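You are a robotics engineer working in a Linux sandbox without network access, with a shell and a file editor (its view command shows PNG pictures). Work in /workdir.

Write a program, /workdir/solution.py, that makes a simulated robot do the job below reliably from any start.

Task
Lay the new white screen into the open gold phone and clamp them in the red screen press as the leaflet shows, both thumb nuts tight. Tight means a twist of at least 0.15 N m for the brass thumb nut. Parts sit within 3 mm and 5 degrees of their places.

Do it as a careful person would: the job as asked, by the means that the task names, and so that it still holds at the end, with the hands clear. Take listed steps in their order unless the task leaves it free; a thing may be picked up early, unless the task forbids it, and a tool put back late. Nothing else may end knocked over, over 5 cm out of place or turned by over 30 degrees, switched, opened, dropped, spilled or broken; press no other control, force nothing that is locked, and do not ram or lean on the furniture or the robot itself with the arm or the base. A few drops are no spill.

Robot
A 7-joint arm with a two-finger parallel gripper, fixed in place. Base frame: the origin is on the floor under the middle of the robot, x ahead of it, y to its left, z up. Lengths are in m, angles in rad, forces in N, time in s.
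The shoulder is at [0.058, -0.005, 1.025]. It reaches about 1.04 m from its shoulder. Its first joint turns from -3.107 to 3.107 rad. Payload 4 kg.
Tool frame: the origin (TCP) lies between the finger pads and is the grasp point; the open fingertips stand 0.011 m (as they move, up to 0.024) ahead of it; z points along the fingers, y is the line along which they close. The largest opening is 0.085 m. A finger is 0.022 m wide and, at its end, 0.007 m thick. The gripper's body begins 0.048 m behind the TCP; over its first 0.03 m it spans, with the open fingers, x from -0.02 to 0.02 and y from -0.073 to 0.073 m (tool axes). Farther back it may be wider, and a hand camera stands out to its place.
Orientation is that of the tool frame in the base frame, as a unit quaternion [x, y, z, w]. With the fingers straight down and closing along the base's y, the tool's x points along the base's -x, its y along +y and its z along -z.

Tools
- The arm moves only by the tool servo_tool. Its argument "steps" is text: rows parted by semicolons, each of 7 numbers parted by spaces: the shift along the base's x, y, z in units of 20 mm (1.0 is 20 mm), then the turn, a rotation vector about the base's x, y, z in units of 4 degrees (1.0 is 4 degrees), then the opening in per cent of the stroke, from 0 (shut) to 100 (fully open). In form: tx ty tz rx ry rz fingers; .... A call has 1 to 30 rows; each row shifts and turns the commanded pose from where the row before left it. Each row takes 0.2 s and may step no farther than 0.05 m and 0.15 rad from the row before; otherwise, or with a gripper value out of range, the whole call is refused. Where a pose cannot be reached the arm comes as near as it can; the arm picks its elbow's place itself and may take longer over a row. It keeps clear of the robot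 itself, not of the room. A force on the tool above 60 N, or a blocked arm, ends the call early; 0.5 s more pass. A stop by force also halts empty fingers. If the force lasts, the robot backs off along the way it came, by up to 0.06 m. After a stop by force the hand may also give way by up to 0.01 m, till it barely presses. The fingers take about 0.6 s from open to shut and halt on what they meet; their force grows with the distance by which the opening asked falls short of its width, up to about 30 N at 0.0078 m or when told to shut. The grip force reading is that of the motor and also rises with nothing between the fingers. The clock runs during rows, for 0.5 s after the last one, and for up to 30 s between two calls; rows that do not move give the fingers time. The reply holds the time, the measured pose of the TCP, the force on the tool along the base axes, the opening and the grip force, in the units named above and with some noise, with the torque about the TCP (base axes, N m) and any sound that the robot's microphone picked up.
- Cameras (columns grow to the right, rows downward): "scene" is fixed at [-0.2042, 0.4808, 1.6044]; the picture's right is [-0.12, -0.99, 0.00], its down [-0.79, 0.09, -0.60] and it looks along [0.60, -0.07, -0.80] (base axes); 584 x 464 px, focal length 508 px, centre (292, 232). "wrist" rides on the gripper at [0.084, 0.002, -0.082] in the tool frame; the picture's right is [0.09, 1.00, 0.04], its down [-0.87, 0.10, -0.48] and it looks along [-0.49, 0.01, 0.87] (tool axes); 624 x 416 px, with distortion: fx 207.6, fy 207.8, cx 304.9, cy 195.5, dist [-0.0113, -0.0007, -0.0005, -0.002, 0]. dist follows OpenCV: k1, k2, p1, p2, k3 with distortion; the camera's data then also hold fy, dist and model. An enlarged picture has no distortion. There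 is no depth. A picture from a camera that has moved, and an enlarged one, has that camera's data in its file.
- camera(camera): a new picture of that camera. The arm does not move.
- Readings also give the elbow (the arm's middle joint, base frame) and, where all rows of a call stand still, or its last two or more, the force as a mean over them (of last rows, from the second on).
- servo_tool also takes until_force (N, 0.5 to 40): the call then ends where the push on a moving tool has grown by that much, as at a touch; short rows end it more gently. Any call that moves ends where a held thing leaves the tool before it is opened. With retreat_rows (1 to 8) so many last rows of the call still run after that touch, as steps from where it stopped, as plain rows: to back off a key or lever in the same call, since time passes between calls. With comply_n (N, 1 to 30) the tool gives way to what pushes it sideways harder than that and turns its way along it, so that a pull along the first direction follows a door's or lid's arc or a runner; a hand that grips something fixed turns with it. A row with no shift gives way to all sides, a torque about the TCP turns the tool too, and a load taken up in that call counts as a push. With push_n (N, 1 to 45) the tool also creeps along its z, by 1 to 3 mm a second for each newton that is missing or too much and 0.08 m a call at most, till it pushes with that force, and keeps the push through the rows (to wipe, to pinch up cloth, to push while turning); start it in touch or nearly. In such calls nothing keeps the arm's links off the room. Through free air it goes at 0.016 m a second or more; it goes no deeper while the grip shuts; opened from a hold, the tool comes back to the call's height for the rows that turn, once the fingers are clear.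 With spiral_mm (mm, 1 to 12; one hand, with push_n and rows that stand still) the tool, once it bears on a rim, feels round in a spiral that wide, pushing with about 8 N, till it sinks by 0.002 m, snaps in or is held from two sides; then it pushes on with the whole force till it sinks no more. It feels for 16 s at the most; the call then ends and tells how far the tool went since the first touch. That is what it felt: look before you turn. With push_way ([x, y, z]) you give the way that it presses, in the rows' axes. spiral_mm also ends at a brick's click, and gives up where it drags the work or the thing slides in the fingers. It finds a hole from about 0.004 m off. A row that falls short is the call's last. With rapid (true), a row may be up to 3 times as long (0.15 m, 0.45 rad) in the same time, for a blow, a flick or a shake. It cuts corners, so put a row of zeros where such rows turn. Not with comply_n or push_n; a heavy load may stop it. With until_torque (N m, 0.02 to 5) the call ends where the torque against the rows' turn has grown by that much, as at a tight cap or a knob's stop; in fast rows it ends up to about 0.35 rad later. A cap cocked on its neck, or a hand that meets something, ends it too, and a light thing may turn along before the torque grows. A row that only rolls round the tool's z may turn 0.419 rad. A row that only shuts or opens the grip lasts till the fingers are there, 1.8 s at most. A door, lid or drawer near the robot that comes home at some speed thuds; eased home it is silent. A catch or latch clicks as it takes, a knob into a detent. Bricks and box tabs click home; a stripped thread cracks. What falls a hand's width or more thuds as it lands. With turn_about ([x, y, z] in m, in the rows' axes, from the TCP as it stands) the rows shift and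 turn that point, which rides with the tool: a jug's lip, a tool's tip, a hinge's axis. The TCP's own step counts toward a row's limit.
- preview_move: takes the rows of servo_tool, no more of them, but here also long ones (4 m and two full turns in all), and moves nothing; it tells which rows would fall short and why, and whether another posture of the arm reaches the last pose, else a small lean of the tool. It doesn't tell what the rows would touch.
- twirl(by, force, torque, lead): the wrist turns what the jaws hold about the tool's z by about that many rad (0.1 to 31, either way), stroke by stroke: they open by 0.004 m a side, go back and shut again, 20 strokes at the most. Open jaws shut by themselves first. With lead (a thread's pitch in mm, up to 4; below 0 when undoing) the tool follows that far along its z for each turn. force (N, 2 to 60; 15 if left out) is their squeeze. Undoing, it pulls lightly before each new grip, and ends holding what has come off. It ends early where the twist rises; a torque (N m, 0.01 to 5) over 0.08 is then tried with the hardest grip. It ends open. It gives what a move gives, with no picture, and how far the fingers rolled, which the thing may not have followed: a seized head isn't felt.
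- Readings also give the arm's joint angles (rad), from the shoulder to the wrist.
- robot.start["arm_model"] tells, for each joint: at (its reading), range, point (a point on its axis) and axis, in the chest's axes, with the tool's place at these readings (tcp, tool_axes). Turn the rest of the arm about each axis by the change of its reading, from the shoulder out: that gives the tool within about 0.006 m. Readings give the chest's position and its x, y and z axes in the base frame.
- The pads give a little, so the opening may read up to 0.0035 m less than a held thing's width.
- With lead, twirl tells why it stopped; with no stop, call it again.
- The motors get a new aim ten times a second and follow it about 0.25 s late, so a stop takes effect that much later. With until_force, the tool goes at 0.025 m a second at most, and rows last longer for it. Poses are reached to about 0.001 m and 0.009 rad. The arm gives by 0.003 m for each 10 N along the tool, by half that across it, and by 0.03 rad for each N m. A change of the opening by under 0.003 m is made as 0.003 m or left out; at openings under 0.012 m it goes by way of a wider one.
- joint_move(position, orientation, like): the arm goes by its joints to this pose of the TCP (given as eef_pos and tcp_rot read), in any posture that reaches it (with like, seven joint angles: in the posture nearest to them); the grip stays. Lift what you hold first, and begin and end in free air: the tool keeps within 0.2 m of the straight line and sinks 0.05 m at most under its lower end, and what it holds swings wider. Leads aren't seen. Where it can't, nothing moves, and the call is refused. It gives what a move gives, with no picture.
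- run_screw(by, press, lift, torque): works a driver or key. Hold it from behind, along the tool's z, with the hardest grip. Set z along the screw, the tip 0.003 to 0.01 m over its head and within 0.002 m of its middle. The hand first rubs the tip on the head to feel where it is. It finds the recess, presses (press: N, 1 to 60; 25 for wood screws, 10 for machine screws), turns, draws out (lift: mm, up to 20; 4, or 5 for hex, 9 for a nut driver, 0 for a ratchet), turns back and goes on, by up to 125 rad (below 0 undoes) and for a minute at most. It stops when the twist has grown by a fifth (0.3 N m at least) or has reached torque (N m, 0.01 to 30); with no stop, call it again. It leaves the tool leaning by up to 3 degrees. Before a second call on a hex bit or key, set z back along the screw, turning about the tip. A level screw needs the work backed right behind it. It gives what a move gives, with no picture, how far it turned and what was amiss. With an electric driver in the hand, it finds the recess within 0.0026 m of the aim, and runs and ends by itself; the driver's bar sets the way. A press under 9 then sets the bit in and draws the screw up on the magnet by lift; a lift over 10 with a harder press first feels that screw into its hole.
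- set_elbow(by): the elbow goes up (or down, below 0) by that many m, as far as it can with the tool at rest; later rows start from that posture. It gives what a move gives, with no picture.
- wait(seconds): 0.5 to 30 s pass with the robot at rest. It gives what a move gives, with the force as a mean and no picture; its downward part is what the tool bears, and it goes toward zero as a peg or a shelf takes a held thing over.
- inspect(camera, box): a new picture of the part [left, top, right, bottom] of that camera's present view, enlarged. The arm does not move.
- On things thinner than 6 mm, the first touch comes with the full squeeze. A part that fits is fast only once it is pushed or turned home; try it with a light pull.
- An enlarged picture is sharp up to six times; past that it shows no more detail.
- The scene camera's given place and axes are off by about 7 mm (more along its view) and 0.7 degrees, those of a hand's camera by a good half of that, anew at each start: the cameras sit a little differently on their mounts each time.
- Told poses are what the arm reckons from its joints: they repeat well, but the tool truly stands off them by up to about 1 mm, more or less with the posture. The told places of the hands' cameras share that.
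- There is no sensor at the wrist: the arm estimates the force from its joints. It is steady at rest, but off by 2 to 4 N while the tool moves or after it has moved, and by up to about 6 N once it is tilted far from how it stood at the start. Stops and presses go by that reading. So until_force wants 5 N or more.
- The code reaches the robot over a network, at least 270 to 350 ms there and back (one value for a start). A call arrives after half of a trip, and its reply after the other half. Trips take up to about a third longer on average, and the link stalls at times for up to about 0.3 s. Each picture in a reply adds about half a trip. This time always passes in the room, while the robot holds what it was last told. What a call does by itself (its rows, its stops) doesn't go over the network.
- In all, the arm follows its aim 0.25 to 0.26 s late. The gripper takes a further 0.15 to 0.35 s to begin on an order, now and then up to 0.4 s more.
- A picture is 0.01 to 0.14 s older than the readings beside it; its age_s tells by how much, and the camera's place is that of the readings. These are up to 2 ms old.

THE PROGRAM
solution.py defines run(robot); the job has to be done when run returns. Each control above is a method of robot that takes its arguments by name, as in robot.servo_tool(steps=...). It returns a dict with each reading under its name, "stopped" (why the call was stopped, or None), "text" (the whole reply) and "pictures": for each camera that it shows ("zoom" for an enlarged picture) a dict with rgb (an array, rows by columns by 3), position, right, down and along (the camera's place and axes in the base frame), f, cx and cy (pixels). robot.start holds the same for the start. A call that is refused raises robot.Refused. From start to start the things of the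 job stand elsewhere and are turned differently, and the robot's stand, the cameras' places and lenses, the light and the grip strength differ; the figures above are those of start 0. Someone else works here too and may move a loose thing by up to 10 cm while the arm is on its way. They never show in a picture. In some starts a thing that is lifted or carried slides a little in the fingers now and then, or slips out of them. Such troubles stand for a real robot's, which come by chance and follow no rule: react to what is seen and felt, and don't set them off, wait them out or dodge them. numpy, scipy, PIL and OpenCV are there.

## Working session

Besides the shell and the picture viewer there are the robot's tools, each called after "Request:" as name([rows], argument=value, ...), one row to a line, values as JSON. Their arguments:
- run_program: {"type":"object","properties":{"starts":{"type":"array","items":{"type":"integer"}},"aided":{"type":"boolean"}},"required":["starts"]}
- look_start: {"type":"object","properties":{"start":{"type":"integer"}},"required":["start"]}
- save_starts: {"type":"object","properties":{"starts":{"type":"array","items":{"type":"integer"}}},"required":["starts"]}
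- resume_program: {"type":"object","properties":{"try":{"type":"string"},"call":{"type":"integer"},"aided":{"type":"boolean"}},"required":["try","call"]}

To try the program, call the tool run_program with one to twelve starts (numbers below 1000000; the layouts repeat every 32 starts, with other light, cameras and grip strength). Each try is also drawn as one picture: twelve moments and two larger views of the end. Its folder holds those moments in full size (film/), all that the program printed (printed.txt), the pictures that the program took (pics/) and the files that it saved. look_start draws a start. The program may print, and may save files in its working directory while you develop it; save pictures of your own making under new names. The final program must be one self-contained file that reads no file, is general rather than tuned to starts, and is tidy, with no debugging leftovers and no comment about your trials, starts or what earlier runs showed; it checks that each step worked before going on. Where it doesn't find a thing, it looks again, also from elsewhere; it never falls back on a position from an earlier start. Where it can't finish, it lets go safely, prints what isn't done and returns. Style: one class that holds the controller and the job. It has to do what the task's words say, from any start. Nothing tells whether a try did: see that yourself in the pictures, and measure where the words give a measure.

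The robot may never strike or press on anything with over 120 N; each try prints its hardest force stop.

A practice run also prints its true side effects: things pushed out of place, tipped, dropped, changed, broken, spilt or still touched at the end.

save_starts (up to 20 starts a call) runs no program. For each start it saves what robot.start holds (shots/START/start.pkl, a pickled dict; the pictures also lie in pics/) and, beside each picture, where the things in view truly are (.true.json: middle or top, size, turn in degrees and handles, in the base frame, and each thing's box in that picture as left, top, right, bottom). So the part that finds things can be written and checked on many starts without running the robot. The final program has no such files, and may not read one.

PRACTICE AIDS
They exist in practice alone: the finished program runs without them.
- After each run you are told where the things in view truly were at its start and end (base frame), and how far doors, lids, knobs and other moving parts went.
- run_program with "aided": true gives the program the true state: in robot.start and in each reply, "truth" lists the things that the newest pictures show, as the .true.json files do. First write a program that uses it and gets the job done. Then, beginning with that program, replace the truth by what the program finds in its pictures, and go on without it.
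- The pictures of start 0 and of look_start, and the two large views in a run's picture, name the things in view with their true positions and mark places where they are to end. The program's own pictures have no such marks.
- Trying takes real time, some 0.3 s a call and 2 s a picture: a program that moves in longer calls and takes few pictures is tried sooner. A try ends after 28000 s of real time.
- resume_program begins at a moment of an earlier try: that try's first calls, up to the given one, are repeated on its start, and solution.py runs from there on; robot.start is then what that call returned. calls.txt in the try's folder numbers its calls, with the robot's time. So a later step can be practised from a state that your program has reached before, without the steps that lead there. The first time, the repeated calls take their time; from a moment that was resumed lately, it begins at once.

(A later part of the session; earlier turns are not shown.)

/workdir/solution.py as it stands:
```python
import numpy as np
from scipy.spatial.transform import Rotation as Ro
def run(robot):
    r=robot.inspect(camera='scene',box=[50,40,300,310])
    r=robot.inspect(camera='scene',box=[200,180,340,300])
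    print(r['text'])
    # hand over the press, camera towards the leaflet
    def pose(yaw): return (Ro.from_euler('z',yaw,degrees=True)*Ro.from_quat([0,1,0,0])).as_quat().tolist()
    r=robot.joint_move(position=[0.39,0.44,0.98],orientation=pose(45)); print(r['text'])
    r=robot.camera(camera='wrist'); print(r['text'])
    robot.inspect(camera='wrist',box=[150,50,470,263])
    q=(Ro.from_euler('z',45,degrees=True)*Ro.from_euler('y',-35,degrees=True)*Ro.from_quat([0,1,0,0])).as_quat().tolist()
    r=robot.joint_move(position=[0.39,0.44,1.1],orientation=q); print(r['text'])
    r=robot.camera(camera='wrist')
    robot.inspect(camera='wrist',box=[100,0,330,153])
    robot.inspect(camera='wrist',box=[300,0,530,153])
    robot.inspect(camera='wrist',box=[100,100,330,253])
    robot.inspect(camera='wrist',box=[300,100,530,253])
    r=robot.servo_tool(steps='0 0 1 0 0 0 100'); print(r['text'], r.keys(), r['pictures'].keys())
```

```bash
cd /workdir; ls -R runs/004_start0; head -c 1500 runs/004_start0/printed.txt; cat runs/004_start0/calls.txt; for f in runs/004_start0/pics/*zoom.json; do cat $f; echo; done; python3 -c "
import cv2,glob
for f in sorted(glob.glob('runs/004_start0/pics/*.png')): print(f,cv2.imread(f).shape)"
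```

```text
runs/004_start0:
calls.txt
film
film.png
pics
printed.txt
solution.py

runs/004_start0/film:
00_0s.png
01_0s.png
02_0s.png
03_8s.png
04_8s.png
05_8s.png
06_8s.png
07_8s.png
08_8s.png
09_11s.png
10_11s.png
11_11s.png

runs/004_start0/pics:
000_scene.json
000_scene.png
000_wrist.json
000_wrist.png
001_zoom.json
001_zoom.png
002_zoom.json
002_zoom.png
004_wrist.json
004_wrist.png
005_zoom.json
005_zoom.png
008_wrist.json
008_wrist.png
009_zoom.json
009_zoom.png
010_zoom.json
010_zoom.png
011_zoom.json
011_zoom.png
012_zoom.json
012_zoom.png
3.87 times; it has an f, cx and cy of its own
clock: 4.0
eef_pos: [0.3901, 0.44, 0.9801]
tcp_rot: [-0.382, 0.924, -0.002, 0.0]
wrist_force: [-0.3, -0.5, -0.2]
moment: [0.02, 0.07, -0.01]
width: 0.0851
grip_force: 0.0
joint angles: [0.426, 0.915, -1.229, 1.168, 0.845, 1.569, 2.45]
elbow: [0.3639, 0.1281, 1.2861]
chest position: [-0.0001, -0.0002, 1.0247]
chest axes: [[1.0, 0.0001, 0.0], [-0.0001, 1.0, 0.0], [0.0, 0.0, 1.0]]
taken
clock: 7.7
eef_pos: [0.3898, 0.4401, 1.1001]
tcp_rot: [-0.364, 0.882, 0.114, 0.276]
wrist_force: [0.2, -1.4, 1.2]
moment: [0.07, 0.19, 0.08]
width: 0.0851
grip_force: 0.2
joint angles: [0.073, 0.504, -1.401, 1.642, 0.977, 1.009, 2.225]
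elbow: [0.2581, 0.0039, 1.3961]
chest position: [-0.0001, -0.0002, 1.0247]
chest axes: [[1.0, 0.0, 0.0], [0.0, 1.0, 0.0], [0.0, 0.0, 1.0]]
clock: 11.1
eef_pos: [0.39, 0.4398, 1.12]
tcp_rot: [-0.365, 0.881, 0.116, 0.277]
wrist_force: [-0.9, -3.0, 0.9]
moment: [0.38, 0.09, 0.22]
width: 0.0851
grip_force: 0.2
joint angles: [0.063, 0.494, -1.426, 1.592, 0.944, 1.052, 2.269]
elbow: [0.254, 0.002, 1.398]
joints allow a turn about the tool's z of: [5.934, -0.873]
chest position: [-0.0001, -0.0002, 1.0247]
chest axes: [[1.0, 0.0, 0.0], [0.0, 1.0, 0.0], [0.0, 0.0, 1.0]] dict_keys(['stopped', 'text', 'clock', 'eef_pos', 'tcp_rot', 'wrist_force', 'moment', 'width', 'grip_force', 'joint angles', 'elbow', "joints allow a turn about the tool's z of", 'chest position', 'chest axes', 'truth', 'pictures']) dict_keys([])
1 0.2 s inspect
2 0.7 s inspect
3 4.0 s joint_move
4 4.3 s camera
5 4.8 s inspect
6 7.7 s joint_move
7 8.0 s camera
8 8.5 s inspect
9 9.0 s inspect
10 9.4 s inspect
11 9.9 s inspect
12 11.1 s servo_tool
{"position": [-0.2042, 0.4808, 1.6044], "right": [-0.1163, -0.9932, 0.0], "down": [-0.7915, 0.0927, -0.604], "along": [0.5999, -0.0703, -0.797], "f": 873.5, "cx": 493.1, "cy": 330.0, "age_s": 0.097}
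{"position": [-0.2042, 0.4808, 1.6044], "right": [-0.1163, -0.9932, 0.0], "down": [-0.7915, 0.0927, -0.604], "along": [0.5999, -0.0703, -0.797], "f": 1965.3, "cx": 377.1, "cy": 201.1, "age_s": 0.108}
{"position": [0.329, 0.3828, 1.0617], "right": [-0.7664, 0.6411, -0.0397], "down": [0.5472, 0.684, 0.4823], "along": [0.3363, 0.348, -0.8752], "f": 397.6, "cx": 299.9, "cy": 282.8, "age_s": 0.019}
{"position": [0.3068, 0.3606, 1.119], "right": [-0.7403, 0.6674, -0.0815], "down": [0.2423, 0.3779, 0.8936], "along": [0.6271, 0.6418, -0.4414], "f": 549.0, "cx": 553.1, "cy": 526.2, "age_s": 0.018}
{"position": [0.3068, 0.3606, 1.1189], "right": [-0.7403, 0.6674, -0.0815], "down": [0.2423, 0.3779, 0.8935], "along": [0.6271, 0.6417, -0.4415], "f": 540.2, "cx": 14.5, "cy": 524.2, "age_s": 0.029}
{"position": [0.3068, 0.3606, 1.119], "right": [-0.7403, 0.6674, -0.0815], "down": [0.2422, 0.3779, 0.8936], "along": [0.6272, 0.6417, -0.4414], "f": 556.5, "cx": 554.8, "cy": 258.0, "age_s": 0.04}
{"position": [0.3068, 0.3606, 1.119], "right": [-0.7403, 0.6674, -0.0816], "down": [0.2421, 0.3779, 0.8936], "along": [0.6272, 0.6418, -0.4414], "f": 549.7, "cx": 12.8, "cy": 257.9, "age_s": 0.027}
runs/004_start0/pics/000_scene.png (464, 584, 3)
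runs/004_start0/pics/000_wrist.png (416, 624, 3)
runs/004_start0/pics/001_zoom.png (464, 584, 3)
runs/004_start0/pics/002_zoom.png (464, 584, 3)
runs/004_start0/pics/004_wrist.png (416, 624, 3)
runs/004_start0/pics/005_zoom.png (414, 624, 3)
runs/004_start0/pics/008_wrist.png (416, 624, 3)
runs/004_start0/pics/009_zoom.png (414, 624, 3)
runs/004_start0/pics/010_zoom.png (414, 624, 3)
runs/004_start0/pics/011_zoom.png (414, 624, 3)
runs/004_start0/pics/012_zoom.png (414, 624, 3)
```

View /workdir/runs/004_start0/film.png

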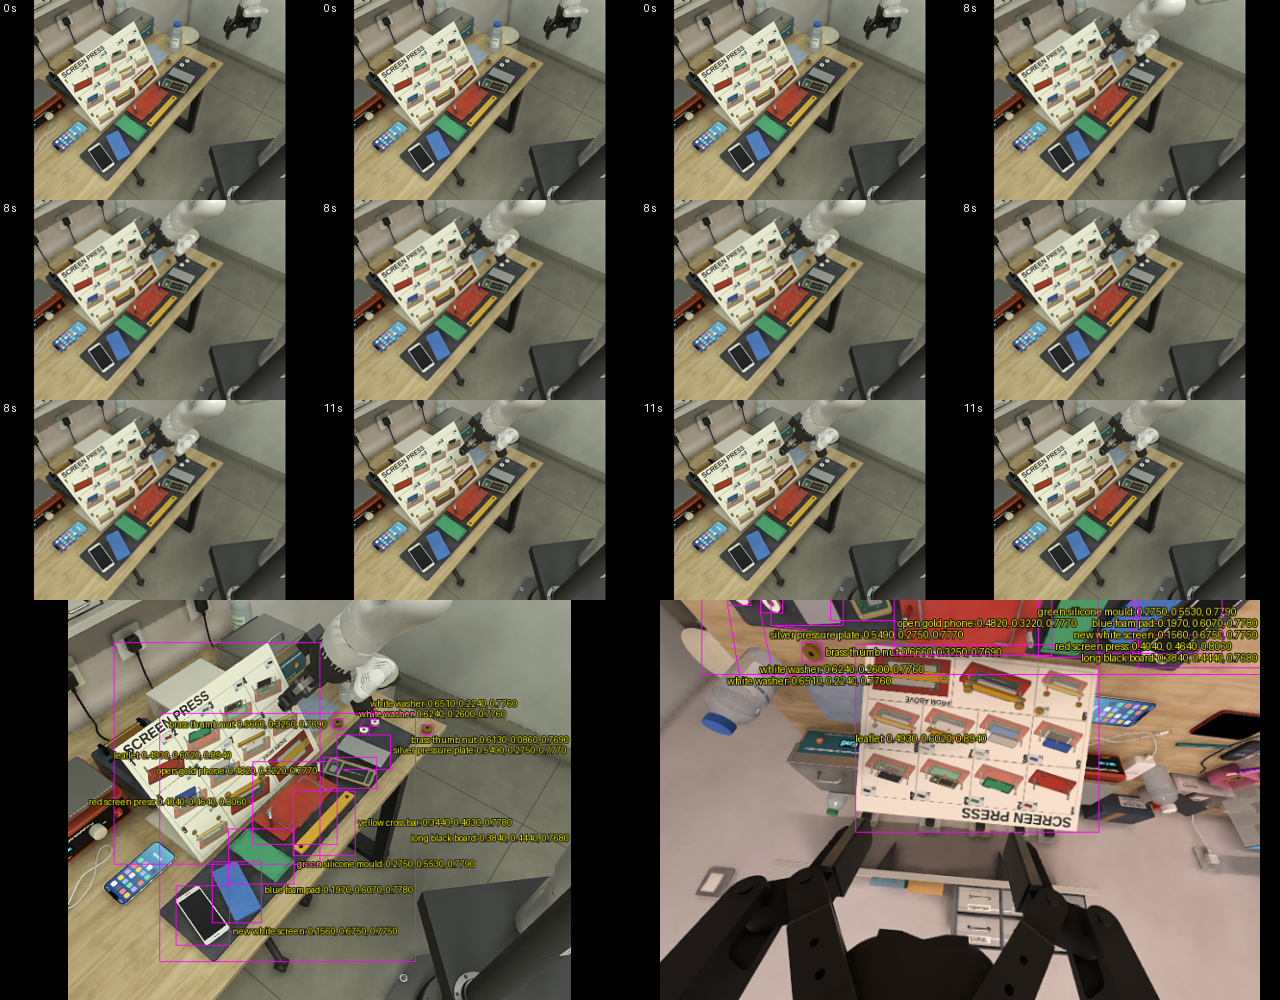

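```bash
cd /workdir; python3 -c "
import cv2,numpy as np
p='runs/004_start0/pics/'
a=[cv2.imread(p+f'{i:03d}_zoom.png')[::-1,::-1] for i in (12,11,10,9)]
cv2.imwrite('v/a.png',cv2.resize(np.vstack([np.hstack(a[:2]),np.hstack(a[2:])]),None,fx=1.4,fy=1.4,interpolation=cv2.INTER_CUBIC))
a=[cv2.imread(p+f) for f in ('004_wrist.png','005_zoom.png','001_zoom.png','002_zoom.png')]
a=[cv2.copyMakeBorder(x,0,464-x.shape[0],0,624-x.shape[1],0) for x in a]
cv2.imwrite('v/b.png',cv2.resize(np.vstack([np.hstack(a[:2]),np.hstack(a[2:])]),None,fx=1.4,fy=1.4,interpolation=cv2.INTER_CUBIC))
"
```

```text
(no output)
```

View /workdir/v/a.png

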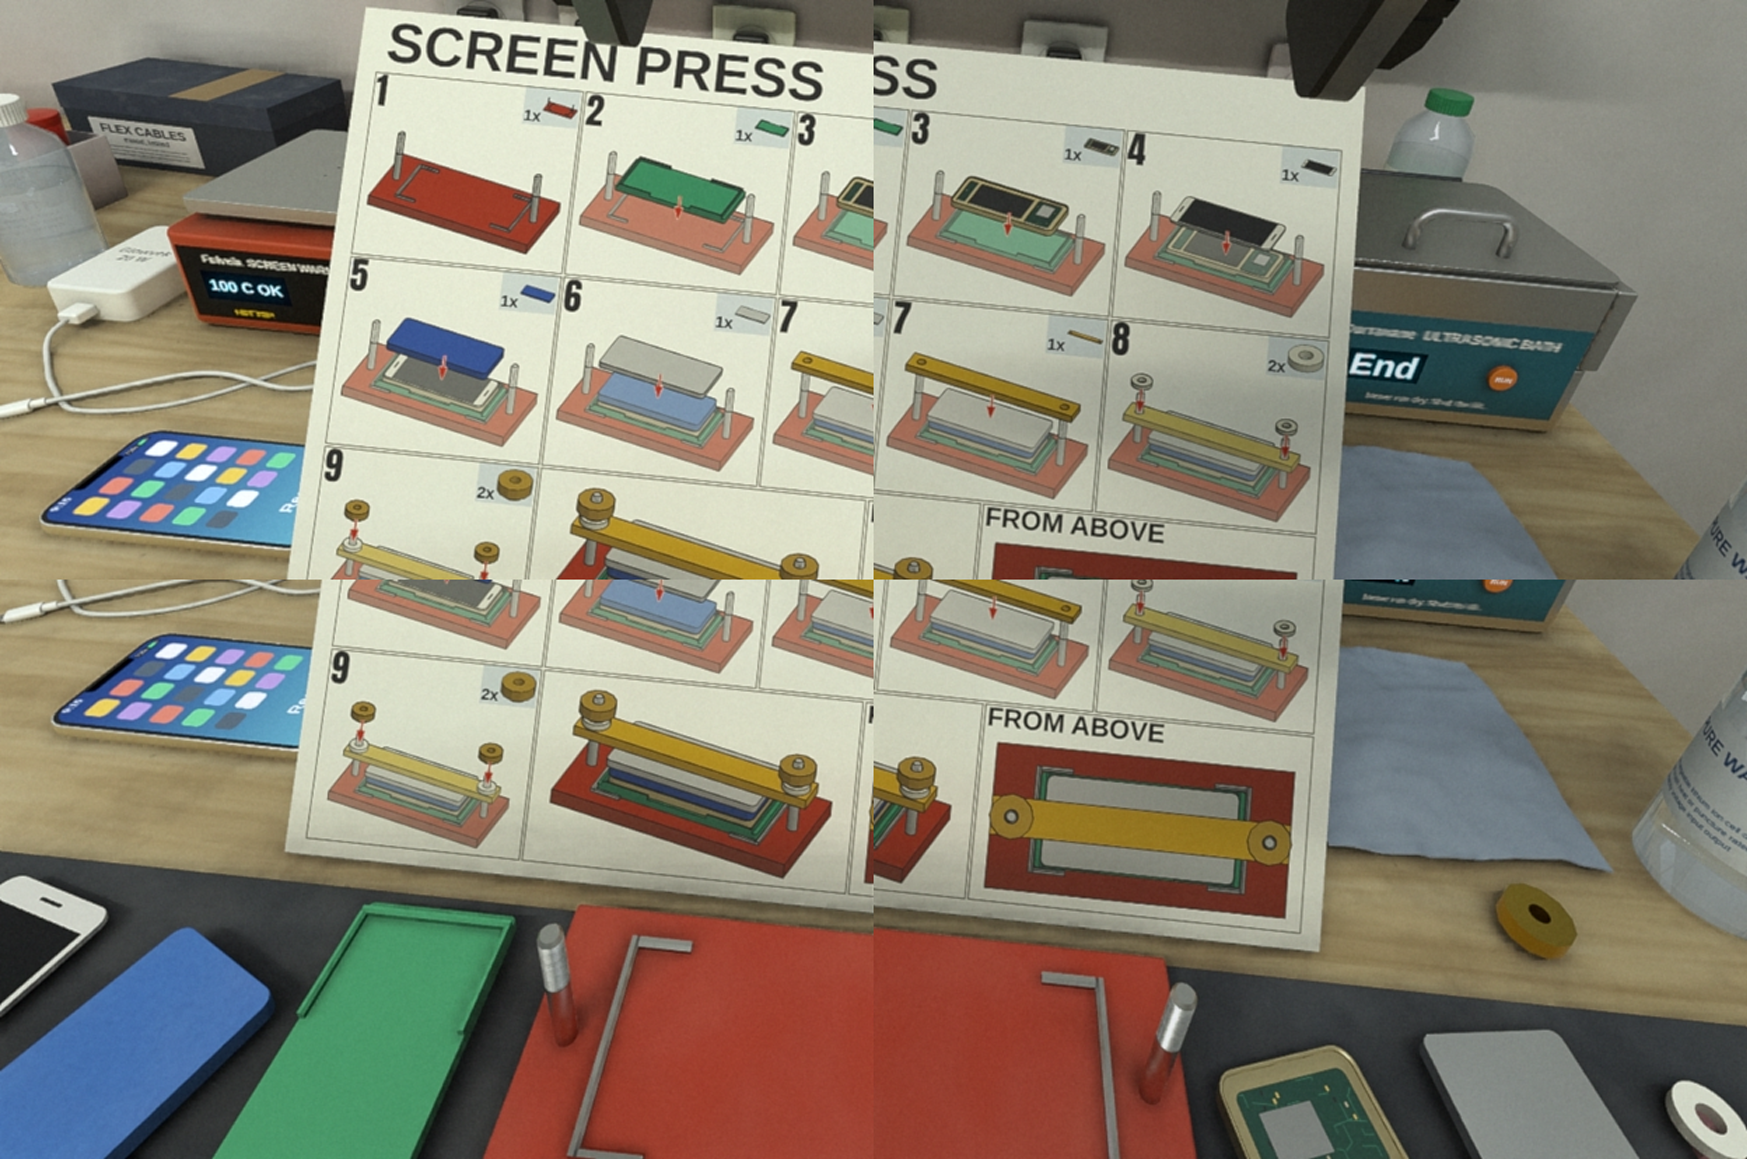

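View /workdir/v/b.png

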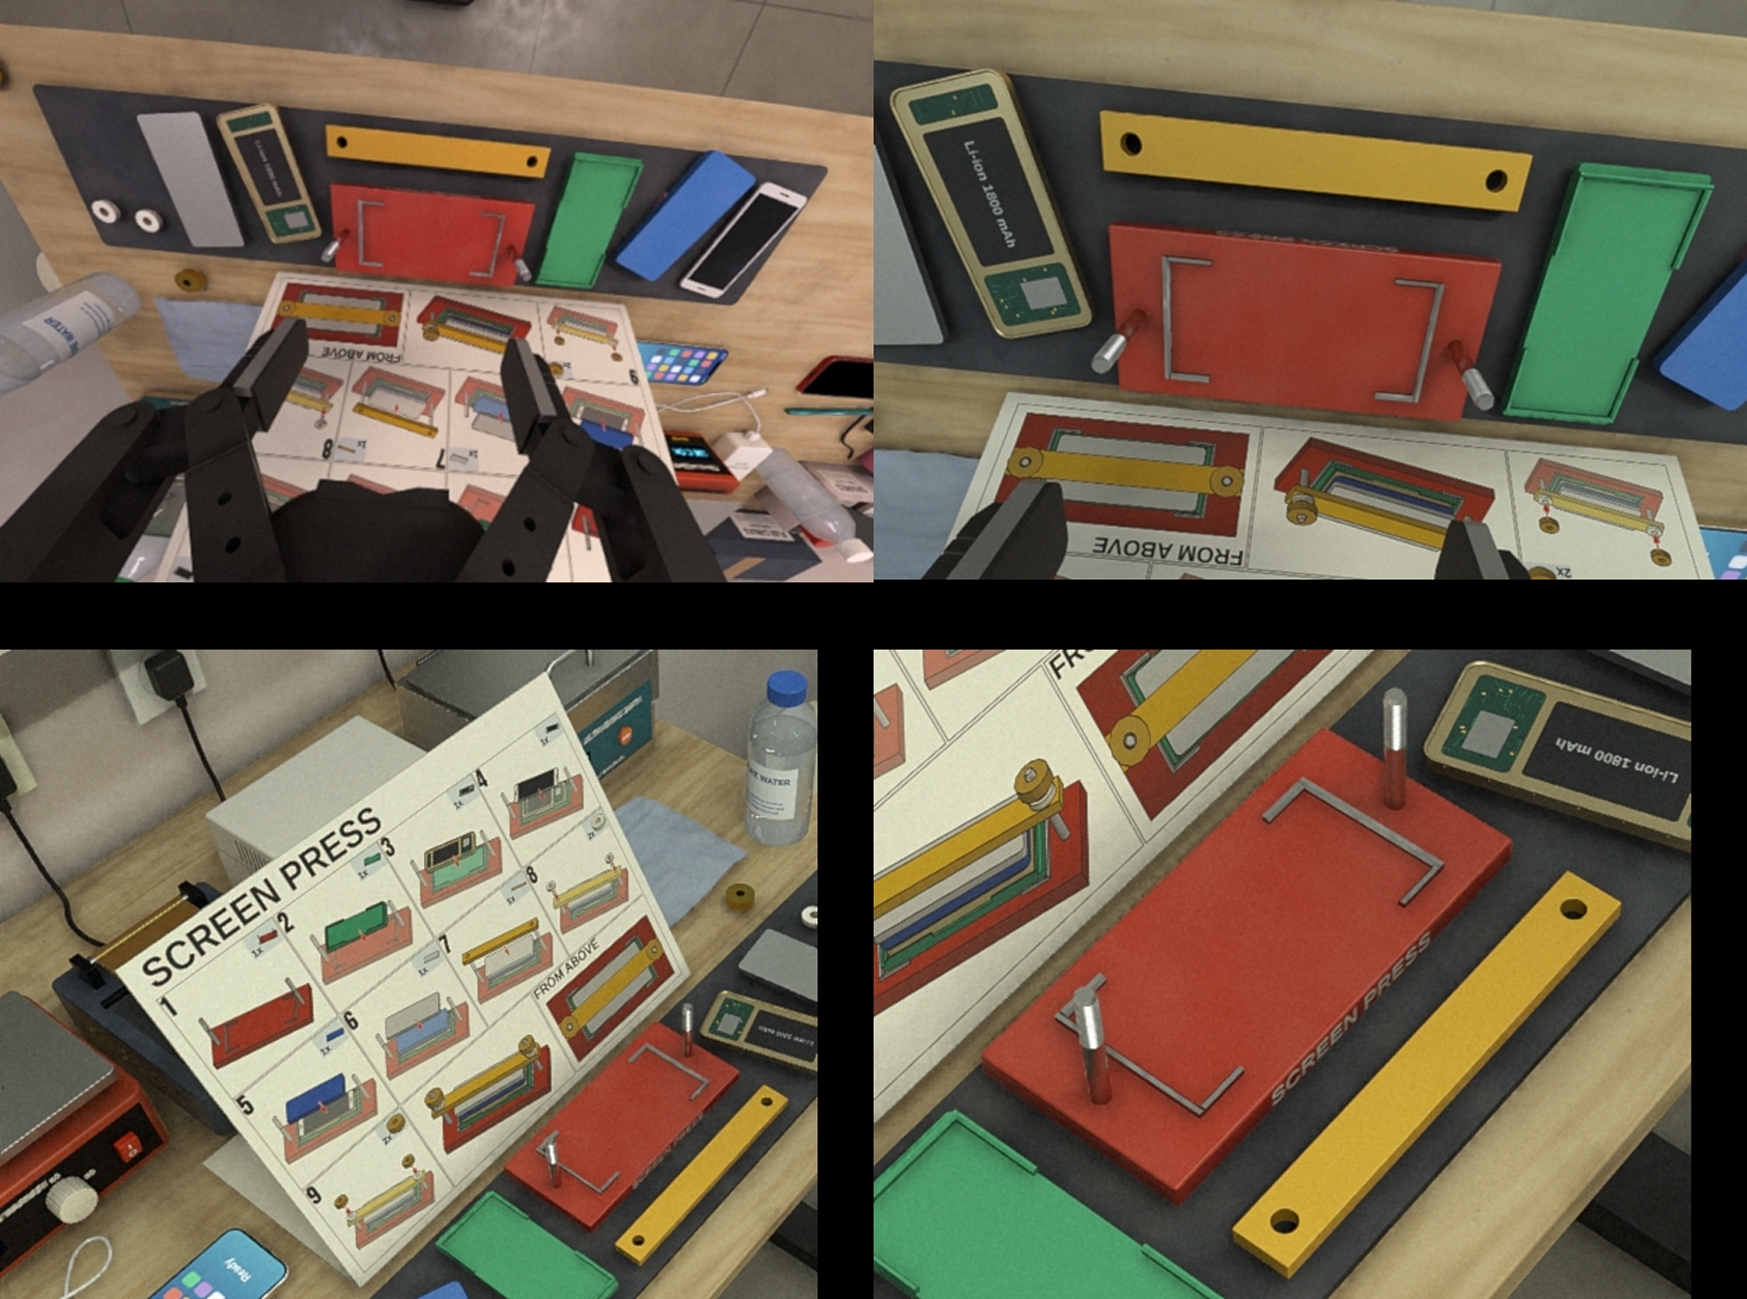

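```bash
cd /workdir; cat > dev/tr.py <<'E'
import json,pickle,numpy as np
import collections
np.set_printoptions(suppress=True,linewidth=200)
S=collections.defaultdict(list)
for s in range(32):
    T=json.load(open(f'shots/{s}/pics/000_scene.true.json'))['things']
    for x in T:
        if 'size' not in x: print(s,x); continue
        S[x['name']].append(x['size']+[x['tilt']]+x['centre'])
for k,v in S.items(): print(k,len(v),np.min(v,0),np.max(v,0))
for s in range(32):
    T=json.load(open(f'shots/{s}/pics/000_scene.true.json'))['things']
    print(s,' '.join(f"{x['name'].split()[-1][:5]}:{x.get('yaw'):.0f}/{x['foot_top_z'][0]}" for x in T if 'size' in x and x['name'].split()[-1] in ('mould','phone','screen','bar','nut','press','board')), [x['size'][0] for x in T if x['name']=='yellow cross bar'])
E
python3 dev/tr.py
```

```text
7 {'name': 'screen cloth', 'centre': [0.752, 0.357, 0.767], 'corners': [[0.855, 0.355, 0.767], [0.751, 0.46, 0.767], [0.644, 0.359, 0.767], [0.748, 0.254, 0.767]], 'top_z': 0.768, 'own_corners': [[0.644, 0.359, 0.767], [0.748, 0.254, 0.767], [0.855, 0.355, 0.767], [0.751, 0.46, 0.767]], 'lies_open': 1.0, 'box': [288, 135, 348, 188]}
green silicone mould 32 [0.121 0.055 0.009 0.    0.178 0.262 0.769] [0.141 0.064 0.01  0.    0.603 0.638 0.788]
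open gold phone 32 [ 0.11   0.05   0.007  0.     0.21  -0.059  0.768] [0.128 0.058 0.008 7.    0.698 0.615 0.786]
new white screen 32 [0.107 0.047 0.002 0.    0.05  0.436 0.766] [0.124 0.055 0.003 0.    0.579 0.754 0.784]
blue foam pad 32 [ 0.11   0.05   0.007  0.     0.111 -0.14   0.768] [0.128 0.058 0.009 0.    0.662 0.708 0.787]
silver pressure plate 32 [0.114 0.052 0.006 0.    0.188 0.092 0.767] [0.132 0.061 0.006 0.    0.713 0.65  0.786]
yellow cross bar 32 [0.177 0.022 0.007 0.    0.261 0.099 0.768] [0.206 0.026 0.009 0.    0.564 0.489 0.787]
white washer 64 [ 0.02   0.02   0.005  0.     0.554 -0.238  0.767] [0.024 0.024 0.005 0.    0.816 0.35  0.785]
brass thumb nut 64 [ 0.026  0.026  0.013  0.     0.262 -0.279  0.76 ] [ 0.03   0.03   0.015 42.     0.827  0.349  0.783]
water bottle cap 5 [0.038 0.037 0.016 0.    0.773 0.188 0.919] [0.038 0.037 0.016 0.    0.857 0.297 0.933]
water bottle 4 [0.068 0.068 0.172 0.    0.773 0.191 0.843] [0.068 0.068 0.172 0.    0.857 0.297 0.852]
long black board 21 [0.723 0.157 0.012 0.    0.297 0.105 0.758] [0.775 0.169 0.013 0.    0.62  0.491 0.776]
red screen press 20 [0.177 0.084 0.069 0.    0.315 0.3   0.794] [0.204 0.097 0.079 0.    0.588 0.514 0.814]
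leaflet 12 [0.42  0.193 0.265 0.    0.387 0.447 0.885] [0.42  0.193 0.265 0.    0.69  0.628 0.901]
white phone 1 [ 0.072  0.007  0.147 90.     0.141  0.788  0.769] [ 0.072  0.007  0.147 90.     0.141  0.788  0.769]
0 mould:45/0.774 phone:61/0.774 scree:33/0.774 bar:-45/0.774 nut:-169/0.761 nut:-10/0.761 [0.2]
1 mould:46/0.776 phone:68/0.776 scree:69/0.776 bar:-44/0.776 nut:75/0.769 nut:141/0.769 [0.178]
2 mould:50/0.782 phone:42/0.782 scree:56/0.782 bar:-40/0.782 nut:-152/0.77 nut:158/0.77 [0.199]
3 mould:41/0.765 phone:-133/0.765 scree:51/0.765 bar:127/0.765 nut:73/0.753 nut:156/0.753 [0.195]
4 mould:47/0.782 phone:53/0.782 scree:-109/0.782 bar:-30/0.782 nut:-52/0.762 nut:-85/0.769 board:-43/0.769 press:-43/0.775 [0.18]
5 mould:40/0.769 phone:-140/0.769 scree:-153/0.769 bar:-50/0.769 nut:59/0.757 nut:-24/0.757 [0.206]
6 mould:39/0.77 phone:41/0.77 scree:-132/0.77 bar:-58/0.77 nut:-133/0.757 nut:18/0.757 board:-51/0.757 press:-51/0.763 [0.198]
7 mould:43/0.779 phone:-158/0.779 scree:-128/0.779 bar:-47/0.779 nut:118/0.772 nut:89/0.766 press:-47/0.772 board:-47/0.766 [0.184]
8 mould:51/0.776 phone:-140/0.776 scree:52/0.776 bar:-39/0.776 nut:19/0.764 nut:151/0.764 [0.182]
9 mould:51/0.778 phone:78/0.771 scree:38/0.778 bar:-39/0.778 nut:-157/0.76 nut:-99/0.766 [0.203]
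10 mould:50/0.776 phone:62/0.776 scree:-153/0.776 bar:-40/0.776 nut:80/0.763 nut:-136/0.764 board:-40/0.764 press:-40/0.77 [0.18]
11 mould:46/0.776 phone:-134/0.776 scree:-121/0.776 bar:-44/0.776 nut:63/0.763 nut:83/0.763 [0.198]
12 mould:47/0.783 phone:-129/0.783 scree:-139/0.783 bar:-43/0.783 nut:-46/0.776 nut:6/0.77 [0.198]
13 mould:39/0.767 phone:62/0.767 scree:-145/0.767 bar:140/0.767 nut:141/0.754 nut:-90/0.754 board:-51/0.754 press:-51/0.76 [0.177]
14 mould:6/0.781 phone:-176/0.781 scree:173/0.781 bar:-84/0.781 nut:-35/0.768 nut:25/0.774 board:-84/0.768 [0.199]
15 mould:42/0.774 phone:46/0.774 scree:-147/0.774 bar:-48/0.774 nut:-24/0.761 nut:-62/0.767 [0.18]
16 mould:52/0.778 phone:46/0.778 scree:-114/0.778 bar:-38/0.778 nut:-29/0.771 nut:4/0.765 board:-38/0.765 press:-38/0.771 phone:52/0.765 [0.188]
17 mould:48/0.774 phone:45/0.774 scree:20/0.774 bar:-42/0.774 nut:169/0.768 nut:82/0.762 board:-42/0.762 press:-42/0.768 [0.193]
18 mould:49/0.779 phone:-115/0.779 scree:-123/0.779 bar:-41/0.779 nut:19/0.766 nut:-39/0.772 press:-41/0.772 board:-41/0.766 [0.18]
19 mould:51/0.764 phone:50/0.764 scree:-142/0.764 bar:139/0.764 nut:32/0.752 nut:-159/0.752 board:-39/0.752 press:-39/0.758 [0.204]
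20 mould:51/0.78 phone:31/0.78 scree:-149/0.78 bar:-39/0.78 nut:115/0.767 nut:129/0.774 board:-39/0.768 press:-39/0.774 [0.188]
21 mould:42/0.768 phone:38/0.769 scree:-120/0.769 bar:132/0.769 nut:-51/0.756 nut:-56/0.756 [0.201]
22 mould:51/0.782 phone:-111/0.782 scree:67/0.782 bar:133/0.782 nut:103/0.769 nut:-68/0.769 board:-39/0.769 press:-39/0.775 [0.177]
23 mould:49/0.779 phone:65/0.779 scree:-116/0.779 bar:-41/0.78 nut:155/0.767 nut:-89/0.773 board:-41/0.767 press:-41/0.773 [0.196]
24 mould:50/0.766 phone:70/0.766 scree:52/0.766 bar:139/0.766 nut:10/0.753 nut:19/0.753 board:-40/0.753 press:-40/0.759 [0.188]
25 mould:50/0.771 phone:50/0.771 scree:69/0.771 bar:-40/0.771 nut:-94/0.759 nut:85/0.765 board:-40/0.759 press:-40/0.765 [0.197]
26 mould:45/0.774 phone:-108/0.774 scree:53/0.774 bar:-45/0.774 nut:173/0.761 nut:-93/0.761 board:-45/0.761 press:-45/0.767 [0.188]
27 mould:49/0.767 phone:-134/0.767 scree:-138/0.767 bar:-41/0.767 nut:-165/0.755 nut:57/0.76 press:-41/0.76 board:-41/0.754 [0.203]
28 mould:39/0.777 phone:-149/0.777 scree:-161/0.777 bar:146/0.777 nut:-56/0.764 nut:163/0.764 board:-51/0.764 press:-51/0.77 [0.181]
29 mould:51/0.769 phone:-121/0.769 scree:58/0.769 bar:-39/0.769 nut:150/0.756 nut:-81/0.762 board:-39/0.756 press:-39/0.762 [0.199]
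30 mould:41/0.782 phone:-145/0.782 scree:-151/0.782 bar:-51/0.782 nut:80/0.769 nut:19/0.775 board:-49/0.769 press:-49/0.775 [0.199]
31 mould:39/0.781 phone:-134/0.781 scree:41/0.781 bar:-51/0.781 nut:174/0.768 nut:28/0.774 board:-51/0.768 press:-51/0.774 [0.196]
```

View /workdir/v/m2.png

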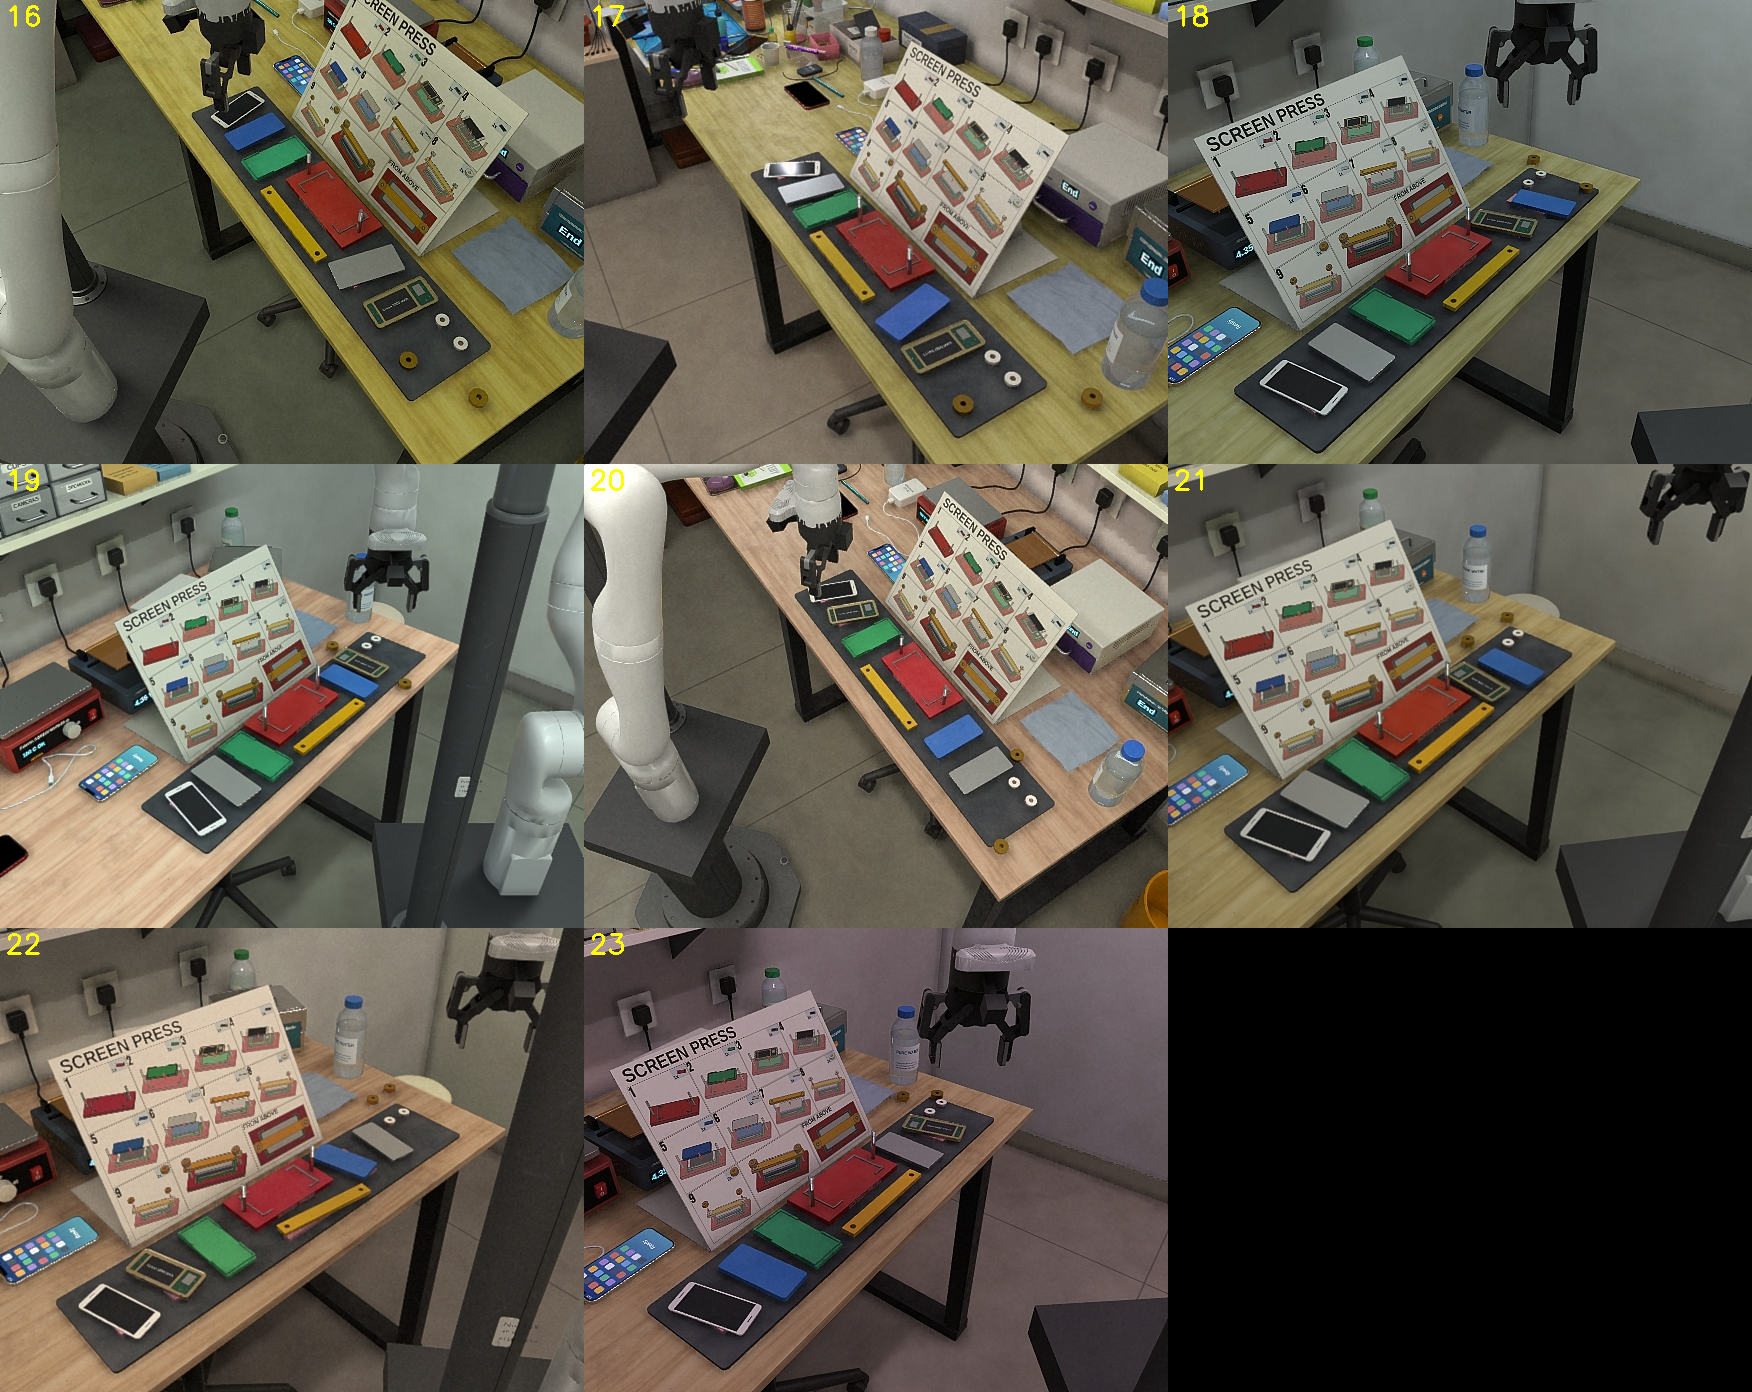

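View /workdir/v/m3.png

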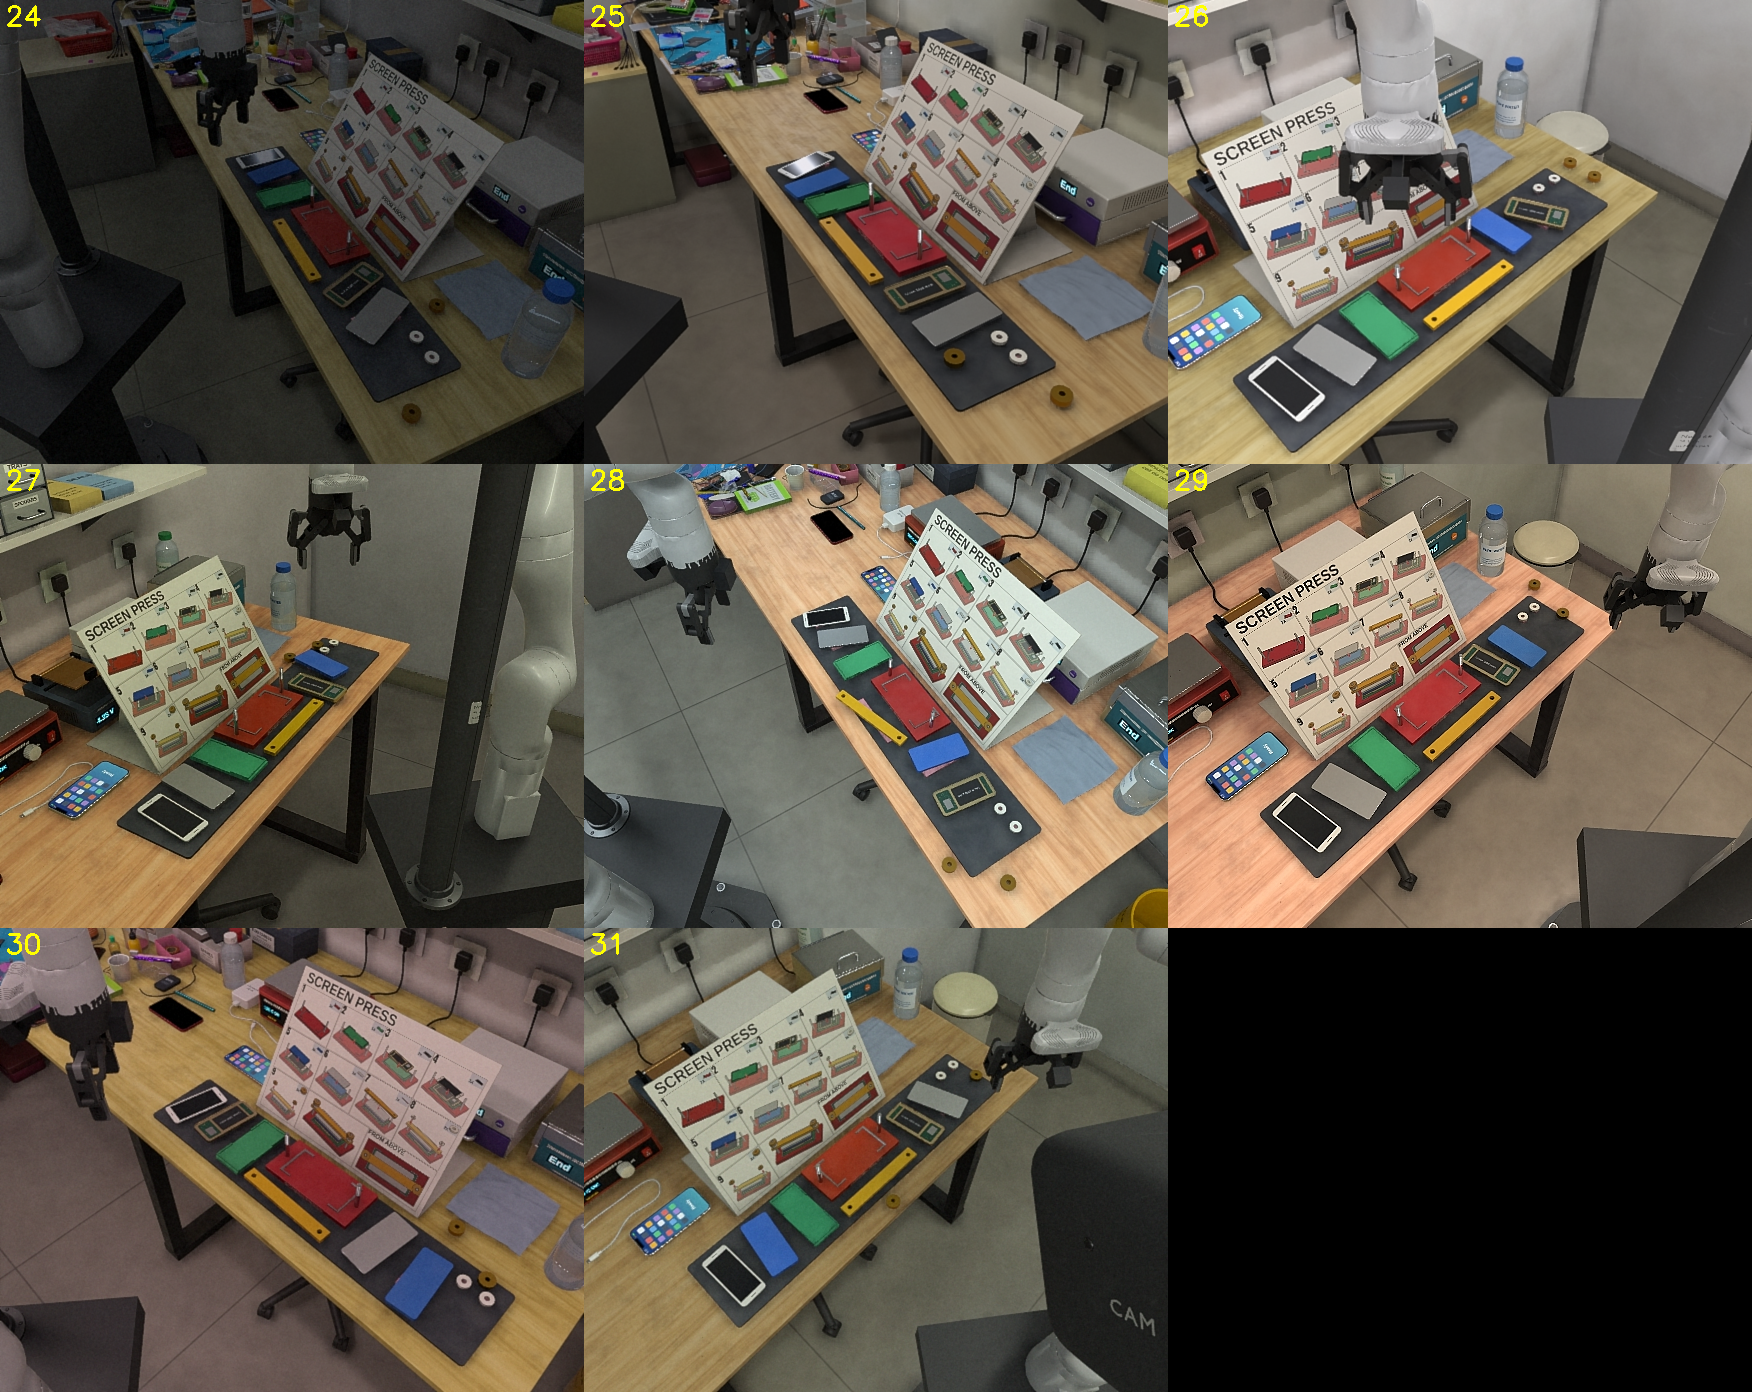

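```bash
cd /workdir; df -h . | tail -1; python3 - <<'E'
import json,pickle
for s in range(32):
    T=json.load(open(f'shots/{s}/pics/000_scene.true.json'))['things']
    for x in T:
        if x.get('tilt',0) and 'white phone'!=x['name']: print(s,x)
for s in range(0,32,3): print(pickle.load(open(f'shots/{s}/start.pkl','rb'))['joint angles'], pickle.load(open(f'shots/{s}/start.pkl','rb'))['wrist'].get('dist'),pickle.load(open(f'shots/{s}/start.pkl','rb'))['wrist'].get('model'))
print(set(pickle.load(open(f'shots/{s}/start.pkl','rb'))['wrist'].get('model') for s in range(32)),set(pickle.load(open(f'shots/{s}/start.pkl','rb'))['scene'].get('model') for s in range(32)))
E
cat > dev/base.py <<'E'
import numpy as np, pickle
from scipy.spatial.transform import Rotation as Ro
def down(psi,pitch=0,roll=0):
    c,s=np.cos(np.radians(psi)),np.sin(np.radians(psi))
    return np.array([[c,s,0],[s,-c,0],[0,0,-1.]])@Ro.from_euler('yx',[pitch,roll],degrees=True).as_matrix()
class B:
    def __init__(s,robot):
        s.r=robot; s.last=robot.start; s.log=[]; s.g=100
    @property
    def p(s): return np.array(s.last['eef_pos'])
    @property
    def R(s): return Ro.from_quat(s.last['tcp_rot']).as_matrix()
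    def show(s,tag=''):
        l=s.last; print(tag,l['clock'],l['eef_pos'],l['tcp_rot'],'F',l['wrist_force'],'M',l['moment'],'w',l['width'],l['grip_force'],l['joint angles'],l['stopped'])
    def rows(s,rows,**k):
        s.last=s.r.servo_tool(steps='; '.join(' '.join(f'{v:.5f}' for v in r) for r in rows),**k); return s.last
    def go(s,p,R=None,g=None,step=0.04,hold=0,**k):
        if g is not None: s.g=g
        R=s.R if R is None else R
        d=np.array(p)-s.p; w=Ro.from_matrix(R@s.R.T).as_rotvec()
        n=int(max(1,np.ceil(np.linalg.norm(d)/step),np.ceil(np.linalg.norm(w)/0.14)))
        s.rows([[*(d/n/0.02),*(np.degrees(w)/n/4),s.g]]*n+[[0]*6+[s.g]]*hold,**k)
        s.show(f'go err {np.round((s.p-p)*1e3,1)} {np.round(Ro.from_matrix(R@s.R.T).as_rotvec()*1e3,1)}')
    def pic(s,tag,box=None,cam='wrist'):
        r=s.r.camera(camera=cam) if box is None else s.r.inspect(camera=cam,box=[int(b) for b in box])
        p=list(r['pictures'].values())[0]
        s.log.append(dict(tag=tag,pic=p,p=s.p,R=s.R,w=s.last['width'],truth=r.get('truth'),q=s.last['joint angles']))
        return r
    def save(s): pickle.dump(s.log,open('log.pkl','wb'))
E
cat dev/base.py > solution.py; cat >> solution.py <<'E'
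def run(robot):
    b=B(robot)
    P=np.array([0.404,0.464,0.78]); u=np.array([.7071,-.7071,0]); v=np.array([.7071,.7071,0]); Z=np.array([0,0,1.])
    Z2=[150,70,460,277]
    b.go(P-0.06*v+0.2*Z,down(135)); r=b.pic('c',Z2); print(r['text'],r.keys()); b.pic('full')
    for psi,pit,rol,h,du in [(135,0,0,.1,0),(225,0,0,.1,0),(135,0,20,.12,0),(45,0,0,.1,0),(-45,0,0,.1,0),(-45,25,0,.12,-0.06),(45,0,0,.18,0),(135,25,0,.12,0.06),(135,-20,0,.14,-0.04)]:
        b.go(P-0.04*v+h*Z+du*u,down(psi,pit,rol),hold=1); b.pic('c',Z2)
    b.go(P+0.1*Z,down(135)); b.go(P+0.04*Z,down(135)); b.pic('press',Z2); b.pic('full')
    for g in (100,70,35,0):
        b.go(P+0.036*Z,down(135),g=g,hold=4)
        b.pic('fing',Z2)
        b.go(P+0.00*Z,down(135),step=0.002,until_force=6)
        b.last=robot.wait(seconds=0.5); b.show('wait')
        b.rows([[0,0,-0.05,0,0,0,g],[0,0,0,0,0,0,g],[0,0,0,0,0,0,g]]); b.show('1mm')
        b.rows([[0,0,-0.05,0,0,0,g],[0,0,0,0,0,0,g],[0,0,0,0,0,0,g]]); b.show('1mm')
        b.go(P+0.036*Z,down(135))
    b.go(P+0.12*Z,down(135),g=100)
    for t in robot.start['truth']:
        if 'bottle' in t['name'] or 'size' not in t: continue
        c=np.array(t['centre']); psi=t['yaw']%180 if t['size'][0]>0.05 else 90
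        b.go(c+0.12*Z,down(psi)); b.go(c+0.06*Z,down(psi),hold=1)
        b.pic(t['name'],[150,70,460,277] if t['size'][0]>0.05 else [250,170,354,240])
        if t['size'][0]>0.15: b.pic('full')
        b.go(c+0.12*Z,down(psi))
    b.save()
E
```

```text
/dev/vda        252G  1.5G   80G   2% /
4 {'name': 'brass thumb nut', 'centre': [0.674, 0.012, 0.779], 'size': [0.027, 0.027, 0.013], 'yaw': -52.0, 'tilt': 42, 'foot_top_z': [0.762, 0.796], 'box': [380, 166, 390, 178]}
9 {'name': 'open gold phone', 'centre': [0.564, 0.219, 0.782], 'size': [0.126, 0.058, 0.007], 'yaw': 78.0, 'tilt': 7, 'foot_top_z': [0.771, 0.792], 'box': [315, 158, 370, 181]}
9 {'name': 'brass thumb nut', 'centre': [0.707, 0.212, 0.777], 'size': [0.03, 0.03, 0.015], 'yaw': -157.0, 'tilt': 40, 'foot_top_z': [0.76, 0.795], 'box': [330, 127, 342, 137]}
10 {'name': 'brass thumb nut', 'centre': [0.579, 0.097, 0.771], 'size': [0.027, 0.027, 0.013], 'yaw': 80.0, 'tilt': 3, 'foot_top_z': [0.763, 0.778], 'box': [352, 394, 371, 413]}
20 {'name': 'brass thumb nut', 'centre': [0.698, 0.097, 0.775], 'size': [0.028, 0.028, 0.014], 'yaw': 115.0, 'tilt': 2, 'foot_top_z': [0.767, 0.783], 'box': [409, 375, 425, 391]}Traceback (most recent call last):
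  File "<stdin>", line 6, in <module>
KeyError: 'wrist'
```

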